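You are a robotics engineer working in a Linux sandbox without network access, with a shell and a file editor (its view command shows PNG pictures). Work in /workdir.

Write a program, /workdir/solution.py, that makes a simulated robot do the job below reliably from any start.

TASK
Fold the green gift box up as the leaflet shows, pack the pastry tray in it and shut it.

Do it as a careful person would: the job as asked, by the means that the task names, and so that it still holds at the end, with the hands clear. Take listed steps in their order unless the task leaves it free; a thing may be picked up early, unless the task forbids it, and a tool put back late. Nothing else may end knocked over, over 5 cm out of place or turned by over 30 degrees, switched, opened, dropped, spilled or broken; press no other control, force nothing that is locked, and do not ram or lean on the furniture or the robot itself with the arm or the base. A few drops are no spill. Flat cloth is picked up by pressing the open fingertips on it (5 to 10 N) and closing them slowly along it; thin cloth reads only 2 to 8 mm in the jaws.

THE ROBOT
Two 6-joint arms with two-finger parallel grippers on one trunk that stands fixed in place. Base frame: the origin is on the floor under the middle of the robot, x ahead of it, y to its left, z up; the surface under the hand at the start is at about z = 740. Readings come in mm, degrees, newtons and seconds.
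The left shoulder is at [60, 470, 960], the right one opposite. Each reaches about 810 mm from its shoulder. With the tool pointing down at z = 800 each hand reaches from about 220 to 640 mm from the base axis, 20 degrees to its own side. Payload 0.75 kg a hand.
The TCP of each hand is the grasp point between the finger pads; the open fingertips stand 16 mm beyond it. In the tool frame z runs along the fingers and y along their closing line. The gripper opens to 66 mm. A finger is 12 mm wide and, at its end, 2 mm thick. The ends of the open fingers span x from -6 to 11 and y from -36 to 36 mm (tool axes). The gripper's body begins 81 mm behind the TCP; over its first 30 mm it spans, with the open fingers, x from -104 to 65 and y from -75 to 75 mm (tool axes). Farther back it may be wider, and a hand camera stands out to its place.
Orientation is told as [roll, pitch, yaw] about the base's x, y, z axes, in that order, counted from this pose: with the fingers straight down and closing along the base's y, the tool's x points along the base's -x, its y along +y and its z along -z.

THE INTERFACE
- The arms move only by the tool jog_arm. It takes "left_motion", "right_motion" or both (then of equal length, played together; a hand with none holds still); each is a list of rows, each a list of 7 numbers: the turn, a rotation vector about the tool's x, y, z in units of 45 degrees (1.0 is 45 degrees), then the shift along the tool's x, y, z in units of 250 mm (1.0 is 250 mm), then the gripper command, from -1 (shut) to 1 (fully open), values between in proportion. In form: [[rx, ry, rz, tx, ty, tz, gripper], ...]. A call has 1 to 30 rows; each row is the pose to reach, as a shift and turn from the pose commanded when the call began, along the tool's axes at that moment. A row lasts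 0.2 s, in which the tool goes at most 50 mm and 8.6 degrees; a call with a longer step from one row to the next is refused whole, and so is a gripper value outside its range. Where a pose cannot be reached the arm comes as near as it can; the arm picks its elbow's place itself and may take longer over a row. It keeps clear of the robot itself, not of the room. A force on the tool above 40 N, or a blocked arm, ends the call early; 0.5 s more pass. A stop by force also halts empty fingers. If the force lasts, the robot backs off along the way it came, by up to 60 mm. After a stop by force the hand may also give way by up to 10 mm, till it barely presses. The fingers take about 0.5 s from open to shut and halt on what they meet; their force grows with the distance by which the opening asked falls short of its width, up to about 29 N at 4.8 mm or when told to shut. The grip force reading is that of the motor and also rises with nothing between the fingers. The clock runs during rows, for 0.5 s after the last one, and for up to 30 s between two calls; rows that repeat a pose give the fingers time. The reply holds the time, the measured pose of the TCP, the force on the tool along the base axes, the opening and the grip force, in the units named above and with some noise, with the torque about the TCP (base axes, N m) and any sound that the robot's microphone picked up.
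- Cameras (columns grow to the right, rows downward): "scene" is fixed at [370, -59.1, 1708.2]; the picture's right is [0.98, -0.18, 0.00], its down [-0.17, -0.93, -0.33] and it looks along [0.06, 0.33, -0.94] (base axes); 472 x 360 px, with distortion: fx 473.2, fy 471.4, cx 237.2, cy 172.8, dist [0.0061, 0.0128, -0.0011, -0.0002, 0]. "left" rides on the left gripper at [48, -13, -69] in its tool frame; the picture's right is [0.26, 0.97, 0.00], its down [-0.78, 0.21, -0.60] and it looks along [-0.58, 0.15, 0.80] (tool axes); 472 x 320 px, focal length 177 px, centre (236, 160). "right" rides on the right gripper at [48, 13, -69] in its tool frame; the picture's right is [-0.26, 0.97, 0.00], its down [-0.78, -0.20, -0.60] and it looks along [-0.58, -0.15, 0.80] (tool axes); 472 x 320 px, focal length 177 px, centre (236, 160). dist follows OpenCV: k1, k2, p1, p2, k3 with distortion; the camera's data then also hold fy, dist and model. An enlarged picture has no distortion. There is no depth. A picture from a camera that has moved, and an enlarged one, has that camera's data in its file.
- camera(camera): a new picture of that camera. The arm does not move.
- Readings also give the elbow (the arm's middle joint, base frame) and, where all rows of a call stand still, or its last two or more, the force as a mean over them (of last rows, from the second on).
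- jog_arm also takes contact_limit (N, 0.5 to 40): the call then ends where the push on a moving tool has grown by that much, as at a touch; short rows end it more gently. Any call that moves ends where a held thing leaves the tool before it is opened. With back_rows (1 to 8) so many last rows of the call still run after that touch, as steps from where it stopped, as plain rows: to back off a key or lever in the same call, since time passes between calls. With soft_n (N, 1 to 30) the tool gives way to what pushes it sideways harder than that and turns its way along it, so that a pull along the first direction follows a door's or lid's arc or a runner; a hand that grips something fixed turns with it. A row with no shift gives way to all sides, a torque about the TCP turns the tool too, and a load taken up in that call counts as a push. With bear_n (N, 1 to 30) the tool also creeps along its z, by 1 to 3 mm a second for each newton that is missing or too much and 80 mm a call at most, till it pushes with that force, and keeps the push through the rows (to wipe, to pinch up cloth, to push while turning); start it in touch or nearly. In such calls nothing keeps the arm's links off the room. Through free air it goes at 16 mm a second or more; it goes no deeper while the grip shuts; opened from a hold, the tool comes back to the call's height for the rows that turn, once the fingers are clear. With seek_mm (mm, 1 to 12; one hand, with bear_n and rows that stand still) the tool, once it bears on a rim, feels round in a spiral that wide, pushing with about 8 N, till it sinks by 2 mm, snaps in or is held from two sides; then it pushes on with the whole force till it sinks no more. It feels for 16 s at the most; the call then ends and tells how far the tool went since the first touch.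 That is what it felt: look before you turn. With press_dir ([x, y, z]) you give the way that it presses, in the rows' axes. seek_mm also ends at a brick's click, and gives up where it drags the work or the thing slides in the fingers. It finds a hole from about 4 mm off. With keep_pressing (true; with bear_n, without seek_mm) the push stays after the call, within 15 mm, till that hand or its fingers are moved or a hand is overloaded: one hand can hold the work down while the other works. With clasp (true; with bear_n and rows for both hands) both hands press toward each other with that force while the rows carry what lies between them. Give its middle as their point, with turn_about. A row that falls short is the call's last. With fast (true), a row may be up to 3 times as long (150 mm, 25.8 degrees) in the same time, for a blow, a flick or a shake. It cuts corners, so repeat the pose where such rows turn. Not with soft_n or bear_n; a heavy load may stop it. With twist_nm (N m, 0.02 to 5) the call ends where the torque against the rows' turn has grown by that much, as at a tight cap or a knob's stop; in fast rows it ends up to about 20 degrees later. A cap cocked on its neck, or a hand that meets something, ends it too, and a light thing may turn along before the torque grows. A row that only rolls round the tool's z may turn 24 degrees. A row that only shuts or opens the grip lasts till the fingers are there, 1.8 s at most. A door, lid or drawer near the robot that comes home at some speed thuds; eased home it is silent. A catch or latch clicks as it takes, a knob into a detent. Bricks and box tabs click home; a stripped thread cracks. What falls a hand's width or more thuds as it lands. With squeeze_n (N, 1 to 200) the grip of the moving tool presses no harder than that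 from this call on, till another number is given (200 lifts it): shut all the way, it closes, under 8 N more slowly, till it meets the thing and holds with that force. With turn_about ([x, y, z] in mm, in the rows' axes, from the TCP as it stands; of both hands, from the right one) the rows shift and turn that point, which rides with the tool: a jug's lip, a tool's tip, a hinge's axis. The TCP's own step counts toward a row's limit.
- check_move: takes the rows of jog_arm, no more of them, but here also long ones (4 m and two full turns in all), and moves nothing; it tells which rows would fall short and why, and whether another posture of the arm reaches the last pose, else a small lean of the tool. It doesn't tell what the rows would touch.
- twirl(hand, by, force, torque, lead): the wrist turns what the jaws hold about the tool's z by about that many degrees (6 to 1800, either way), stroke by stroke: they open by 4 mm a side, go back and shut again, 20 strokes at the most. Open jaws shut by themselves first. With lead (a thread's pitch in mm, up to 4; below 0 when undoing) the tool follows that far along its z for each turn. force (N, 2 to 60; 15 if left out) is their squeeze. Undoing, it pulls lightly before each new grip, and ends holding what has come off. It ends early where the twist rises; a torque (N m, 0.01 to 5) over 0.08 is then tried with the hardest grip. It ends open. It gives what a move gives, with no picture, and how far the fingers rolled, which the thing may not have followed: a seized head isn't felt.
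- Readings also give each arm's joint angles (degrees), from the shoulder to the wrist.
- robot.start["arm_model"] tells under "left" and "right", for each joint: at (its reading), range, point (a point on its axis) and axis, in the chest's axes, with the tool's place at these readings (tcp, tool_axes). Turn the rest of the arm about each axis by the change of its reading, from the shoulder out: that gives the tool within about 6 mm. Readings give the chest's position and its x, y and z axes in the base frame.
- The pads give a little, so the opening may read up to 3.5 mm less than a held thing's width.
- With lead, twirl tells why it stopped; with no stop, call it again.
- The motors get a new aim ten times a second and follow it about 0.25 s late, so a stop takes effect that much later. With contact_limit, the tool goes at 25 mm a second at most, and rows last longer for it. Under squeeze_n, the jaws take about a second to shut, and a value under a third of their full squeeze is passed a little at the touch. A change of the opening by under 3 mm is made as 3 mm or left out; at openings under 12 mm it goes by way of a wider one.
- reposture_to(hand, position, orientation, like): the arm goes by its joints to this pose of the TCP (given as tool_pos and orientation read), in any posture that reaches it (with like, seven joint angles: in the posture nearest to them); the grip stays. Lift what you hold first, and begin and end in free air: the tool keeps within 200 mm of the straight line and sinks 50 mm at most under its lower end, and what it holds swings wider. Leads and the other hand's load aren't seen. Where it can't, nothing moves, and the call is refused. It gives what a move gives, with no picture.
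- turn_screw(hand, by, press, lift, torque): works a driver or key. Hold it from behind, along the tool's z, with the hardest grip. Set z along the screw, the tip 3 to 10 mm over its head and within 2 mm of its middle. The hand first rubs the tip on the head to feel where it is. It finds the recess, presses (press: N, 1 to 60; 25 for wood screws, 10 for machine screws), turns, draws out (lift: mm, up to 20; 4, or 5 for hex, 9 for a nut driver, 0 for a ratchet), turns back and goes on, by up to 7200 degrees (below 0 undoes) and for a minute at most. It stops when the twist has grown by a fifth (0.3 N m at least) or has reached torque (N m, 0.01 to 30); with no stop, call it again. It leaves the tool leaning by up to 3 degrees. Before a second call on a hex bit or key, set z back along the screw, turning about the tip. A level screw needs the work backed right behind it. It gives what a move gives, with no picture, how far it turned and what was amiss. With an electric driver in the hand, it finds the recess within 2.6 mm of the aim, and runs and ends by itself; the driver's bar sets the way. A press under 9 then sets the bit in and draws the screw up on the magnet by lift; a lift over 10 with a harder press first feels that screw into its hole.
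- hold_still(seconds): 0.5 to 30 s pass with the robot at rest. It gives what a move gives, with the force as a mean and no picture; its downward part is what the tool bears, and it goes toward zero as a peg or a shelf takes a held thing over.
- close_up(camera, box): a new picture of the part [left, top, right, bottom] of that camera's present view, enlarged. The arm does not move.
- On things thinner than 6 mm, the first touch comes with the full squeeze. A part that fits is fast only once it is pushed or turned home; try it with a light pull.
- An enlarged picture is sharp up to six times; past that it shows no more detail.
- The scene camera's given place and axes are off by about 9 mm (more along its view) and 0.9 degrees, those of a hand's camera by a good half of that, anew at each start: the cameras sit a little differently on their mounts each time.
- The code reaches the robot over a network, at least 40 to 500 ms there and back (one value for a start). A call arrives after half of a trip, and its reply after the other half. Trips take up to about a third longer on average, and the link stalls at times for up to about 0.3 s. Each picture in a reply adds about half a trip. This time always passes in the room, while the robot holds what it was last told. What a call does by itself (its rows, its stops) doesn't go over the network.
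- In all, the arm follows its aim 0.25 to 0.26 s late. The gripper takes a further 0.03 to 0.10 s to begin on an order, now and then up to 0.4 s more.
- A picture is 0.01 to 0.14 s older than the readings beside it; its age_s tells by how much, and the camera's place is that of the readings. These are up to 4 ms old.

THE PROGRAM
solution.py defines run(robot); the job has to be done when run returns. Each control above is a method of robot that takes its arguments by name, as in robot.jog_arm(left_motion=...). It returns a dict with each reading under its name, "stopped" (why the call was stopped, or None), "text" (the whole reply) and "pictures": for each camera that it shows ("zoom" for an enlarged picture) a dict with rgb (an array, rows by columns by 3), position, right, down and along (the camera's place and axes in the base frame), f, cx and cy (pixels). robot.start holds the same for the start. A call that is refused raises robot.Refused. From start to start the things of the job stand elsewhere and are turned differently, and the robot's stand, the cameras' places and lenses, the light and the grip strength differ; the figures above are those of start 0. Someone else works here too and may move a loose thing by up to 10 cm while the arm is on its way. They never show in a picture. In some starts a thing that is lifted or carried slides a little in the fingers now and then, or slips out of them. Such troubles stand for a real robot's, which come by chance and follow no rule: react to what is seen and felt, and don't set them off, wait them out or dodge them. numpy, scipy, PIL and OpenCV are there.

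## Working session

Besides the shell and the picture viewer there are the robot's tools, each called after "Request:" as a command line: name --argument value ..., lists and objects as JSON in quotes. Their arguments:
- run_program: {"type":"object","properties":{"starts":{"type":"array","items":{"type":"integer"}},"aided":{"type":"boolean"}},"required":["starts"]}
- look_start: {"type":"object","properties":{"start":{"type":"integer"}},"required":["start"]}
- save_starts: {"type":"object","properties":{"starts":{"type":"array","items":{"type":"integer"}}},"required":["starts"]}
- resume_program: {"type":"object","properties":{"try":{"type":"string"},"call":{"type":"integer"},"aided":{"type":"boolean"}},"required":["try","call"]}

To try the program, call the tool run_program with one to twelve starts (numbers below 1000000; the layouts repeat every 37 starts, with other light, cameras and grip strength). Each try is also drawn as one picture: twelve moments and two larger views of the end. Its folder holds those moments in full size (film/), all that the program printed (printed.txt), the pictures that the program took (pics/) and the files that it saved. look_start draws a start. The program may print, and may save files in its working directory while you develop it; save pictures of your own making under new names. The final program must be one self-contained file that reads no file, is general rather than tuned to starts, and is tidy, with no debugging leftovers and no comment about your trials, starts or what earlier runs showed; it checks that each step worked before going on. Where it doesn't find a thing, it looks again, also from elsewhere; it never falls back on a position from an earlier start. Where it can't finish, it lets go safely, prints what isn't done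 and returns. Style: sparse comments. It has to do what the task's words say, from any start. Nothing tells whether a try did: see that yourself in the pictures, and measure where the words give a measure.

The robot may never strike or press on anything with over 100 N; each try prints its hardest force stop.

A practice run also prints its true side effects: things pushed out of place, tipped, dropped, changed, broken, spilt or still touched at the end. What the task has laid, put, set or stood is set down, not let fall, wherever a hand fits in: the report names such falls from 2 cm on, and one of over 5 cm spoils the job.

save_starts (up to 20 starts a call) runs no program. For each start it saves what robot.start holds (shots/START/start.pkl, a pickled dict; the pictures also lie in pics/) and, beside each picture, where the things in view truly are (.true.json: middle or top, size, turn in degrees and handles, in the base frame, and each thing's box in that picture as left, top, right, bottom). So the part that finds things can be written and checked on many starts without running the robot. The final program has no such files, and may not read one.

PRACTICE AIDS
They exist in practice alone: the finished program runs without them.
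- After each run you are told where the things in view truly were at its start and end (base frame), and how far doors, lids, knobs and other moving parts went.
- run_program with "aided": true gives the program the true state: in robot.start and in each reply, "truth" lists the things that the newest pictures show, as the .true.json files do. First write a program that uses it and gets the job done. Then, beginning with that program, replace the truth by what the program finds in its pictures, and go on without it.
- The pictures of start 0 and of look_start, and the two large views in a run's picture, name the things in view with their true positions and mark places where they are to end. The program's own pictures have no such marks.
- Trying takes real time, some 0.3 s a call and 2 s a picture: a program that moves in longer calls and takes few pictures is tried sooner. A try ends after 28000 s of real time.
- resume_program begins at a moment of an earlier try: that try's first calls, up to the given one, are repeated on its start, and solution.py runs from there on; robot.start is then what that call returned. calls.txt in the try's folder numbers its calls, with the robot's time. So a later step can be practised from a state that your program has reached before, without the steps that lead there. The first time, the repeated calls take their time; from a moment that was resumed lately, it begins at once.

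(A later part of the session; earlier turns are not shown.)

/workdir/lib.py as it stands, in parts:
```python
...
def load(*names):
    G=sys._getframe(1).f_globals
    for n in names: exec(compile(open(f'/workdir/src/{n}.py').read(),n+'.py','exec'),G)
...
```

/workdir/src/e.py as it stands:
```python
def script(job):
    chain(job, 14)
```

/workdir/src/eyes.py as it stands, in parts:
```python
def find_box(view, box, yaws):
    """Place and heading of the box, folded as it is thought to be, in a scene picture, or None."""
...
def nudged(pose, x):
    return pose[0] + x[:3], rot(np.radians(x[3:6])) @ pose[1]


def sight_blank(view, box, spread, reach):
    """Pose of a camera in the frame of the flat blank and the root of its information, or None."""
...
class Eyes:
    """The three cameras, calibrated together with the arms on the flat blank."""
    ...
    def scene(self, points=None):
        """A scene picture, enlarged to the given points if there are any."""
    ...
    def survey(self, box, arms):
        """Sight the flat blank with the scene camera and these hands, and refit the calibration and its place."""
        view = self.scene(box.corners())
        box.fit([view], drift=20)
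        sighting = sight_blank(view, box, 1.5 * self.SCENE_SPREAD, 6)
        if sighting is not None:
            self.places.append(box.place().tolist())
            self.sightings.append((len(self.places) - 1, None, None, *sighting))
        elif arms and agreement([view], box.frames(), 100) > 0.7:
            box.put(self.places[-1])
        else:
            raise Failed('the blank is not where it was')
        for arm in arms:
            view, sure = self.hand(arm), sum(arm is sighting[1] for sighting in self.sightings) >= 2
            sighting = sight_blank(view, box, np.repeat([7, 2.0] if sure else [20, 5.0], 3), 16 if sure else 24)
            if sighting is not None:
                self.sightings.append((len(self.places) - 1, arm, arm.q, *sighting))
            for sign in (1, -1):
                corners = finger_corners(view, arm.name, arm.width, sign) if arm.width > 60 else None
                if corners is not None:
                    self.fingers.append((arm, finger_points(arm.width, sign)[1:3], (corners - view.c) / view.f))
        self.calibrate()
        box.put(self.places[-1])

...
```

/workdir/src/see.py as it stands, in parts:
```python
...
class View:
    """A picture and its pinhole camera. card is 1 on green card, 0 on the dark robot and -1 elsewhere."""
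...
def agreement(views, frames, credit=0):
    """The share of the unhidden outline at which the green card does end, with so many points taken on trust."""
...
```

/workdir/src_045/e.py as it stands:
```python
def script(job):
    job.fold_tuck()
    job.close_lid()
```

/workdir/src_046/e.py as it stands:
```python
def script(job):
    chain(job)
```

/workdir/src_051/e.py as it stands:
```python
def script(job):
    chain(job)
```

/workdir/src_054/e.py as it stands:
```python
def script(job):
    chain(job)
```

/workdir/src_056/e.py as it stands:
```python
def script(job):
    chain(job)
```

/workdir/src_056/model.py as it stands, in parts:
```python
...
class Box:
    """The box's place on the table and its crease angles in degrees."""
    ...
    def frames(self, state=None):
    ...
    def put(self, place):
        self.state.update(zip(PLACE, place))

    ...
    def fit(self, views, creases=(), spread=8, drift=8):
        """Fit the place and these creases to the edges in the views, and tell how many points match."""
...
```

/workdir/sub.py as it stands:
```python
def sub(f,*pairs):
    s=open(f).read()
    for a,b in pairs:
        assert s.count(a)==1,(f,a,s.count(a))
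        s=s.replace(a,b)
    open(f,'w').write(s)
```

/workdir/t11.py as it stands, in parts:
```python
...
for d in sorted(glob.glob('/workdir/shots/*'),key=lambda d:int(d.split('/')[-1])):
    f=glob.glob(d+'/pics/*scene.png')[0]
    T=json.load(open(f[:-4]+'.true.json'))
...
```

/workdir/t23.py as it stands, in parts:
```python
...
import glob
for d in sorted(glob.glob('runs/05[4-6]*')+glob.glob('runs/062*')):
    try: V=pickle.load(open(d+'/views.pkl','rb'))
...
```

```bash
cd /workdir && python3 res.py 062_start2075 512.5; echo 'def script(job):
    job.retries = 1; job.pack_tray(); chain(job, 11)' > src/e.py && ./mk.sh state e; ./sl 062_start2003 | awk '/^## 0/,/^## 1 /'; ./sl 062_start2003 260 | awk '/^## 8/,/^## 9/'; awk '/^## 5/,/^## 6/' runs/062_start2097/log.txt | cut -c1-300
```

```text
runs/062_start2075 511.7 ['271 511.7 s jog_arm\n']
## 0 find the box  t=0
  6.5 located | box 323,24,741 y8 t0 tray 472,-222,754 y-6 t0  | est 325.2,-47.8 y8.7 
  ** FAILED the blank is not where it was
 15.0 located | box 323,24,741 y8 t0 tray 472,-222,754 y-6 t0  | est 325.3,-47.9 y8.7 
 22.9 located | box 323,24,741 y8 t0 tray 472,-222,754 y-6 t0  | est 324.9,-44.1 y8.7 
  ** FAILED the blank is not where it was
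 31.1 located | box 323,24,741 y8 t0 tray 472,-222,754 y-6 t0  | est 323.7,-31.0 y8.7 
 38.9 located | box 323,24,741 y8 t0 tray 472,-222,754 y-6 t0  | est 323.8,-32.1 y8.7 
 46.9 survey | box 323,24,741 y8 t0 tray 472,-222,754 y-6 t0  | est 319.7,21.5 y7.6 
     n 4 4 misfit 2.2626733742087723
 53.3 survey | box 323,24,741 y8 t0 tray 472,-222,754 y-6 t0  | est 317.1,21.5 y7.4 
     n 7 8 misfit 2.2754156524952602
## 1 clear the tray away  t=53
## 8 lock the right wall  t=483
488.7 look 400 0.94 | box 389,13,742 y180 t0 tray 492,-325,754 y91 t0 F=88 B=88 lid=-48 | est 383.6,10.3 y179.4 F=89 B=89 lid=-49 tuck=5
494.2 holding r[-11.8  27.5   2.4] e[ 0.2 -0.5 -0.9] F[-3 -3 14] w0 | box 389,13,741 y180 t0 tray 492,-325,754 y91 t0 F=88 B=88 lid=-48
498.4 bearing l[ -18.2 -168.6    5.3] e[-0.2  1.7 -0.8] F[  5 -12   8] w66 | box 389,11,741 y180 t0 tray 492,-325,754 y91 t0 F=88 B=88 lid=-48
501.3 pried l[ -20.2 -148.6   47.4] e[-2.2 -3.4 -2.4] F[ 0 -7 -1] w66 | box 390,10,741 y180 t0 tray 492,-325,754 y91 t0 F=89 B=88
505.1 look 263 0.92 | box 390,10,741 y180 t0 tray 492,-325,754 y91 t0 F=89 B=88 lid=-48 | est 383.9,7.4 y178.7 F=89 B=89 lid=-49 tuck=5
513.6 rolled l[ -2.6 -73.3  18.1] e[-2.6 -0.7  3.8] F[ 4 -5  6] w34 | box 390,10,741 y180 t0 tray 492,-325,754 y91 t0 F=88 B=89
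518.6 pinched l[ -1.5 -74.5  18.9] e[-1.5 10.3  6.6] F[ 4 -4  9] w22 | box 390,6,741 y180 t0 tray 492,-325,754 y91 t0 F=88 B=89
521.2 pinched down l[ -1.7 -74.4  18.8] e[-1.7 10.4  6.5] F[-1  3 22] w21 | box 390,6,741 y180 t0 tray 492,-325,754 y91 t0 F=88 B=89
526.3 borne l[ -2.5 -73.5  14.1] e[-0.8  0.9 -4.7] F[-2  2 18] w25 | box 390,5,741 y180 t0 tray 492,-325,754 y91 t0 F=88 B=89
533.5 look 276 0.90 | box 390,-1,741 y180 t0 tray 492,-325,754 y91 t0 F=88 | est 383.8,-3.5 y178.8 F=89 B=89 lid=-48 tuck=5
543.7 pressed l[  0.3 -84.1  58.7] e[0.3 0.4 1.7] F[-2  1  9] w0 | box 390,-1,741 y180 t0 tray 492,-325,754 y91 t0 F=88
550.6 look 233 0.95 | box 390,-1,741 y180 t0 tray 492,-325,754 y91 t0 | est 384.1,-3.5 y178.8 F=89 B=89 lid=-49 tuck=5
  ** FAILED the right wall did not click home
556.8 located | box 390,-1,741 y180 t0 tray 492,-325,754 y91 t0 | est 384.1,-3.5 y178.8 F=89 B=89 lid=-49 tuck=5
567.1 look 788 0.97 | box 390,-1,741 y180 t0 tray 492,-325,754 y91 t0 | est 384.1,-3.3 y178.9 F=89 B=89 lid=-49 tuck=4
576.5 look 297 0.92 | box 390,-1,741 y180 t0 tray 492,-325,754 y91 t0 F=88 B=89 lid=-48 | est 384.0,-3.6 y178.8 F=89 B=89 lid=-49 tuck=4
582.0 holding r[-8.6 26.6  2.2] e[ 3.4 -1.4 -1. ] F[ 1 -1 13] w0 | box 390,-1,741 y180 t0 tray 492,-325,754 y91 t0 F=88 B=89 lid=-48
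584.3 look 231 0.88 | box 389,-1,741 y180 t0 tray 492,-325,754 y91 t0 F=88 B=89 lid=-48 | est 383.6,-4.0 y178.8 F=89 B=89 lid=-49 tuck=4
592.6 rolled l[  2.6 -73.   13.3] e[ 2.6 -0.5 -0.9] F[ 7 -6  3] w35 | box 389,-2,741 y180 t0 tray 492,-325,754 y91 t0 F=88 B=89 lid=-48
   !!  ['heard: click']
597.6 pinched l[  0.9 -82.7  11.2] e[ 0.9  2.1 -1.1] F[ 6 -6  3] w8 | box 391,-4,742 y180 t0 tray 492,-325,754 y91 t0 F=89 B=89
601.6 borne l[  0.5 -84.1   2.5] e[-0.4 -1.4 -8.6] F[ 4 -5 14] w10 | box 391,-3,741 y180 t0 tray 492,-325,754 y91 t0 F=89 B=89
609.5 look 295 0.89 | box 392,-7,741 y180 t0 tray 492,-325,754 y91 t0 F=89 B=89 | est 385.5,-9.1 y179.2 F=89 B=89 lid=-48 tuck=4
619.5 pressed l[ -0.2 -84.8  56.5] e[-0.2 -0.3 -0.5] F[ 1 -3  5] w0 | box 392,-7,742 y180 t0 tray 492,-325,754 y91 t0 F=89 B=89
626.7 look 240 0.96 | box 391,-6,741 y180 t0 tray 492,-325,754 y91 t0 tuck=4 | est 385.4,-8.1 y179.5 F=89 B=89 lid=-48 tuck=4
## 9 check the side walls  t=627
## 5 fold the right ears  t=263
269.6 look 410 0.84 | box 370,12,741 y91 t0 tray 484,-332,754 y91 t0 RFe=-25 LFe=-25 LBe=-39 F=88 B=91 lid=-44 tuck=2 | est 368.5,12.1 y91.2 F=88 B=91 lid=-44 tuck=3 LFe=-23 LBe=-40 RFe=82 RBe=-39
278.3 turned r[-56.8 -62.1  38.9] e[1.6 0.2 2.9] F[-12  12   1] w2 | box 382,3,742 y180 t1 tray 484,-332,754 y91 t0 RFe=-25 RBe=-39 LFe=-25 LBe=-39 F=89 B=89 lid=-45
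287.7 located | box 381,3,741 y180 t0 tray 484,-332,754 y91 t0 RFe=-25 RBe=-39 tuck=2 | est 378.9,2.7 y180.2 F=88 B=91 lid=-44 tuck=3 LFe=-23 LBe=-40 RFe=82 RBe=-39
294.4 look 511 0.84 | box 381,3,741 y180 t0 tray 484,-332,754 y91 t0 LFe=-25 LBe=-39 F=89 B=89 lid=-45 tuck=2 | est 379.8,2.8 y179.9 F=89 B=89 lid=-46 tuck=4 LFe=-25 LBe=-39 RFe=82 RBe=-39
299.6 holding r[-8.9 38.2  2.6] e[ 3.1 -1.8 -0.7] F[ 2  0 14] w0 | box 381,3,741 y180 t0 tray 484,-332,754 y91 t0 RBe=-39 LFe=-25 LBe=-39 F=89 B=89 lid=-45
307.5 swept l[ 27.5 -53.2  13.5] e[0.9 2.7 3.3] F[ 6 -6  4] w0 | box 381,3,741 y180 t0 tray 484,-332,754 y91 t0 RFe=-25 RBe=148 LFe=-24 LBe=-39 F=89 B=83 lid=-46
309.9 look 408 0.82 | box 381,2,741 y180 t0 tray 484,-332,754 y91 t0 RFe=-24 RBe=84 LFe=-24 LBe=-39 F=89 B=83 | est 379.5,2.4 y179.9 F=89 B=83 lid=-46 tuck=4 LFe=-25 LBe=-39 RFe=-26 RBe=85
  ** FAILED the right front ear panel stands at only -26 degrees
327.7 located | box 381,2,741 y180 t0 tray 484,-332,754 y91 t0 RFe=-24 RBe=84 | est 379.3,2.0 y179.8 F=89 B=83 lid=-46 tuck=4 LFe=-25 LBe=-39 RFe=-26 RBe=85
337.2 look 776 0.88 | box 381,2,741 y180 t0 tray 484,-332,754 y91 t0 RFe=-24 RBe=84 | est 379.4,2.2 y179.8 F=89 B=83 lid=-46 tuck=4 LFe=-25 LBe=-39 RFe=-25 RBe=83
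349.6 look 471 0.84 | box 381,2,741 y180 t0 tray 484,-332,754 y91 t0 RFe=-24 RBe=84 LFe=-24 LBe=-39 F=89 B=83 lid=-46 | est 379.5,2.1 y179.7 F=89 B=83 lid=-46 tuck=4 LFe=-25 LBe=-39 RFe=-25 RBe=83
354.4 holding r[-9.9 38.8  2.8] e[ 2.1 -1.2 -0.4] F[ 2  2 14] w0 | box 381,2,741 y180 t0 tray 484,-332,754 y91 t0 RFe=-24 RBe=84 LFe=-24 LBe=-39 F=89 B=83 lid=-46
362.1 swept l[-29.  -54.7  15. ] e[-2.8  1.4  4.9] F[ 6 -8  3] w0 | box 381,2,741 y180 t0 tray 484,-332,754 y91 t0 RFe=152 RBe=84 LFe=-24 LBe=-39 F=83 B=83 lid=-46
364.3 look 371 0.79 | box 381,2,741 y180 t0 tray 484,-332,754 y91 t0 RFe=86 RBe=84 LFe=-24 LBe=-39 F=83 B=83 lid=-46 | est 379.0,1.9 y179.8 F=83 B=83 lid=-46 tuck=4 LFe=-25 LBe=-39 RFe=86 RBe=83
## 6 fold the left ears  t=369
```

Request:
resume_program --try "062_start2075" --call 271 --aided true

```text
start 2075: the program ran to its end; ended at 704 s after 89 calls; force stops 0; side effects: none; picture: runs/065_start2075/film.png
truly, at the start (base frame, mm): green gift box middle [316.0, 35.0, 741.0], turned -95.0 degrees; pastry tray middle [406.0, -260.0, 754.0], turned -105.0 degrees; green gift box inside top [320.0, 35.0, 743.0], turned -95.0 degrees; green gift box left outer wall middle [326.0, 151.0, 741.0], turned to -0.0 degrees (shut 90.0, open 0.0); green gift box left back ear middle [403.0, 136.0, 741.0], turned to 0.0 degrees (shut 90.0, open 0.0); green gift box back wall middle [395.0, 29.0, 741.0], turned to -0.0 degrees (shut 90.0, open 0.0); green gift box left wall top middle [329.0, 182.0, 741.0], turned to -0.0 degrees (shut 90.0, open 0.0); green gift box left front ear middle [248.0, 149.0, 741.0], turned to -0.0 degrees (shut 90.0, open 0.0); green gift box front wall middle [238.0, 42.0, 741.0], turned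 to 0.0 degrees (shut 90.0, open 0.0); green gift box left inner wall middle [331.0, 212.0, 741.0], turned to -0.0 degrees (shut 90.0, open 0.0); green gift box right back ear middle [384.0, -78.0, 741.0], turned to 0.0 degrees (shut 90.0, open 0.0); green gift box right lid wing middle [464.0, -75.0, 741.0], turned to 0.0 degrees (shut 90.0, open 0.0); green gift box right inner wall middle [301.0, -141.0, 741.0], turned to -0.0 degrees (shut 90.0, open 0.0); green gift box left lid wing middle [481.0, 118.0, 741.0], turned to 0.0 degrees (shut 90.0, open 0.0); green gift box lid middle [472.0, 22.0, 741.0], turned to -0.0 degrees (shut 90.0, open 0.0); green gift box right wall top middle [303.0, -111.0, 741.0], turned to -0.0 degrees (shut 90.0, open 0.0)
truly, at the end (base frame, mm): green gift box middle [395.0, -11.0, 741.0], turned 90.0 degrees; green gift box left wall top middle [396.0, -96.0, 796.0], turned to 93.9 degrees (shut 90.0, open 0.0); green gift box left outer wall middle [396.0, -100.0, 769.0], turned to 89.5 degrees (shut 90.0, open 0.0); green gift box left back ear middle [367.0, -96.0, 767.0], turned to 89.4 degrees (shut 90.0, open 0.0); green gift box left inner wall middle [396.0, -93.0, 769.0], turned to 85.3 degrees (shut 90.0, open 0.0); green gift box left lid wing middle [395.0, -86.0, 774.0], turned to 96.2 degrees (shut 90.0, open 0.0); green gift box right wall top middle [395.0, 74.0, 796.0], turned to 94.7 degrees (shut 90.0, open 0.0); green gift box right outer wall middle [395.0, 77.0, 769.0], turned to 89.5 degrees (shut 90.0, open 0.0); green gift box right inner wall middle [395.0, 70.0, 769.0], turned to 84.6 degrees (shut 90.0, open 0.0); green gift box right lid wing middle [394.0, 65.0, 774.0], turned to 93.0 degrees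 (shut 90.0, open 0.0)
truly, parts that move: green gift box left outer wall turns from 90 (shut) to 0 (open) degrees: -0 at the start, -0 to 90.4 on the way, 89.5 at the end; green gift box left back ear turns from 90 (shut) to 0 (open) degrees: 0 at the start, -68.9 to 154.9 on the way, 89.4 at the end; green gift box back wall turns from 90 (shut) to 0 (open) degrees: -0 at the start, -0 to 159.6 on the way, 91.1 at the end; green gift box left wall top turns from 90 (shut) to 0 (open) degrees: -0 at the start, -0.1 to 98.7 on the way, 93.9 at the end; green gift box left front ear turns from 90 (shut) to 0 (open) degrees: -0 at the start, -52.6 to 155.5 on the way, 89.4 at the end; green gift box front wall turns from 90 (shut) to 0 (open) degrees: 0 at the start, 0 to 153.1 on the way, 89.3 at the end; green gift box left inner wall turns from 90 (shut) to 0 (open) degrees: -0 at the start, -0.2 to 109.1 on the way, 85.3 at the end; green gift box right back ear turns from 90 (shut) to 0 (open) degrees: 0 at the start, -68.9 to 149.4 on the way, 89.4 at the end
```

```bash
cd /workdir && ./sl | grep -E "aside|tray\b.*(grip|set down|at tray)|gripped|set down|at tray|half|tuck in|pressed|FAIL|DONE|floor"; ls runs/062_start2003/pics | grep png | head -14 | tr '\n' ' '; cat > t24.py <<'E'
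from dry import *
import glob,json
from PIL import Image
def pic(f):
    j=json.load(open(f[:-3]+'json')); j['rgb']=np.array(Image.open(f).convert('RGB')); return j
for d in sorted(glob.glob('runs/062*')+glob.glob('runs/053*')+glob.glob('runs/055*')):
    sc=sorted(glob.glob(d+'/pics/*scene.png'))[1]; zs=sorted(glob.glob(d+'/pics/*zoom.png'))[:1]
    r=''
    for reach in 6,16:
        box=Box(350,100,0); box.put(find_box(View(pic(sc)),box,np.arange(-180,180,5)))
        v=View(pic(zs[0])); box.fit([v],drift=20); box.fit([v],drift=20); a0=agreement([v],box.frames())
        s=sight_blank(v,box,1.5*Eyes.SCENE_SPREAD,reach)
        r+=' | %.2f -> %.2f %s'%(a0,agreement([v],box.frames()),None if s is None else s[0])
    print(d,r)
E
python3 t24.py
```

```text
   floor 0.00 rim 1.00
   floor 0.00 rim 1.00
530.4 aside 13.0 r[ 42.1 420.9 230.8] e[-1.1 -0.5  0.8] F[-6 -1  2] w66 | box 381,-9,741 y180 t0 tray 380,-23,757 y-90 t0 tuck=4
536.6 at tray r[ 3.2 10.8 23.7] e[-0.6 -2.2  6.1] F[-1 -1  4] w66 | box 381,-9,743 y180 t2 tray 379,-23,758 y-90 t2 F=89 B=89 lid=-48
539.4 gripped r[ 4.3 11.9 19.7] e[ 0.4 -1.2  2.1] F[-2 -2  4] w55 | box 381,-9,741 y180 t0 tray 376,-22,757 y-91 t0 F=89 B=89 lid=-48
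542.2 set down r[ 2.1 -1.3 20.1] e[-1.8 -1.3  4.5] F[4 7 4] w55 | box 381,-9,741 y180 t0 tray 379,-9,757 y-91 t0 F=89 B=89 lid=-48
   floor 0.00 rim 1.00
554.5 aside -0.9 r[ 39.1 421.8 229.1] e[-1.3  0.7 -0.9] F[-6 -2  1] w66 | box 379,-9,741 y179 t0 tray 378,-9,757 y-91 t0 tuck=4
674.7 half shut r[-19.3   2.  102.6] e[-4.8  2.   4.8] F[3 5 4] w35 | box 395,-11,741 y180 t0 tray 396,-11,757 y-90 t0 F=90 B=90 lid=52 tuck=110 Lw=96 Rw=93
676.7 tuck in r[-29.5   2.   81.7] e[-2.1  2.   3.9] F[8 6 3] w33 | box 395,-11,741 y180 t0 tray 395,-11,757 y-90 t0 F=90 lid=67 tuck=112 Lw=96 Rw=93
684.7 pressed r[-48.8  -1.   57.2] e[ 5.4 -1.  -4.9] F[4 3 4] w50 l[ -0.2 -85.3  57.7] e[-0.2  0.7 -0.5] F[ 0  0 16] w0 | box 395,-11,741 y180 t0 tray 395,-11,757 y-90 t0 F=89 lid=92 tuck=88 Lw=96 Rw=93
DONE
000_left.png 000_right.png 000_scene.png 005_scene.png 006_zoom.png 008_zoom.png 014_scene.png 015_zoom.png 020_scene.png 021_zoom.png 023_zoom.png 029_scene.png 030_zoom.png 035_scene.png runs/053_start19  | 0.97 -> 0.97 [-90.3 611.3 670. ] | 0.97 -> 0.97 [-90.3 611.3 670. ]
runs/053_start30  | 0.95 -> 0.97 [-167.3  581.5  699. ] | 0.95 -> 0.97 [-167.3  581.5  699. ]
runs/053_start35  | 0.42 -> 0.94 [-242.6 -737.   658. ] | 0.42 -> 0.94 [-242.4 -737.   658.1]
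runs/053_start71  | 0.98 -> 0.98 [-135.7  423.5  803.3] | 0.98 -> 0.98 [-135.7  423.5  803.3]
runs/055_start113  | 0.74 -> 0.96 [-913.1   -3.5  950.6] | 0.74 -> 0.96 [-913.1   -3.5  950.7]
runs/055_start151  | 0.97 -> 0.97 [-396.7 -115.3 1321.9] | 0.97 -> 0.97 [-396.5 -115.8 1322. ]
runs/055_start189  | 0.97 -> 0.97 [-119.2 -343.8 1211.5] | 0.97 -> 0.97 [-119.2 -343.8 1211.5]
runs/055_start228  | 0.98 -> 0.97 [-296.5 -179.7  948.3] | 0.98 -> 0.97 [-296.5 -179.7  948.3]
runs/055_start266  | 0.97 -> 0.98 [ -54.5 -302.7  936.7] | 0.97 -> 0.98 [ -54.6 -302.7  936.7]
runs/055_start75  | 0.97 -> 0.98 [-194.4   10.8  996.2] | 0.97 -> 0.98 [-193.5   14.3  996.4]
runs/062_start2003  | 0.38 -> 0.41 None | 0.38 -> 0.58 None
runs/062_start2075  | 0.97 -> 0.97 [-648.5 -654.4 1009.3] | 0.97 -> 0.97 [-648.5 -654.4 1009.3]
runs/062_start2097  | 0.89 -> 0.96 [-303.8 -704.9  585. ] | 0.89 -> 0.96 [-303.8 -704.9  585.1]
runs/062_start420  | 0.81 -> 0.97 [299.9 571.7 587.5] | 0.81 -> 0.97 [299.8 571.8 587.5]
```

```bash
cd /workdir && cat > t24.py <<'E'
from dry import *
import glob,json,time
from PIL import Image
def pic(f):
    j=json.load(open(f[:-3]+'json')); j['rgb']=np.array(Image.open(f).convert('RGB')); return j
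rng=np.random.default_rng(1)
res={}
for d in sorted(glob.glob('runs/062*')+glob.glob('runs/053*')+glob.glob('runs/055*')[:2]):
    sc=sorted(glob.glob(d+'/pics/*scene.png'))[1]; zs=sorted(glob.glob(d+'/pics/*zoom.png'))[:1]
    r=''
    for k in range(4):
        err=rng.normal(0,1,6)*[7,7,12,.8,.8,.8]*(k>0)
        def V(f):
            v=View(pic(f)); v.p,v.R=nudged((v.p,v.R),err); return v
        box=Box(350,100,0); box.put(find_box(V(sc),box,np.arange(-180,180,5)))
        v=V(zs[0]); box.fit([v],drift=20); box.fit([v],drift=20); r+=' | %.2f'%agreement([v],box.frames())
        for name,(spread,reach) in dict(a=(1.5*Eyes.SCENE_SPREAD,6),b=(np.array([40,40,25,2,2,2.]),10),c=(np.array([40,40,25,2,2,2.]),16)).items():
            v=V(zs[0]); t=time.time(); s=sight_blank(v,box,spread,reach)
            r+=' %s'%('--' if s is None else '%.0f'%(100*agreement([v],box.frames()))); res.setdefault(name,[]).append((s is None,time.time()-t))
    print(d[5:],r)
print({k:np.mean(v,0)*[100,1] for k,v in res.items()})
E
python3 t24.py
```

```text
053_start19  | 0.97 97 97 97 | 0.96 97 97 97 | 0.45 97 97 97 | 0.83 96 97 97
053_start30  | 0.95 97 97 97 | 0.47 97 97 97 | 0.66 97 97 97 | 0.95 97 97 97
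053_start35  | 0.42 94 94 94 | 0.27 -- 94 94 | 0.91 94 94 94 | 0.92 94 94 94
053_start71  | 0.98 98 98 98 | 0.97 98 98 98 | 0.73 98 98 98 | 0.98 98 98 98
055_start266  | 0.97 98 98 98 | 0.56 98 98 98 | 0.98 98 98 98 | 0.98 98 98 98
055_start75  | 0.97 98 98 98 | 0.82 98 98 98 | 0.97 98 98 98 | 0.68 98 98 98
062_start2003  | 0.38 -- 96 96 | 0.42 95 96 96 | 0.78 96 96 96 | 0.26 96 96 96
062_start2075  | 0.97 97 97 97 | 0.57 98 97 97 | 0.74 76 98 98 | 0.96 98 97 97
062_start2097  | 0.89 96 96 96 | 0.18 -- 96 96 | 0.83 97 97 97 | 0.51 96 96 97
062_start420  | 0.81 97 96 96 | 0.97 96 97 97 | 0.94 97 96 96 | 0.34 97 97 96
{'a': array([7.5, 0. ]), 'b': array([0., 0.]), 'c': array([0. , 0.3])}
```

```bash
cd /workdir && cat > /tmp/ed.py <<'E'
import sys; sys.path.insert(0,'/workdir')
from sub import sub
sub('src/eyes.py',("sight_blank(view, box, 1.5 * self.SCENE_SPREAD, 6)","sight_blank(view, box, np.array([40, 40, 25, 2, 2, 2.0]), 10)"))
E
python3 /tmp/ed.py; echo 'def script(job):
    chain(job)' > src/e.py && ./mk.sh e; cp -r src src_065
```

```text
(no output)
```

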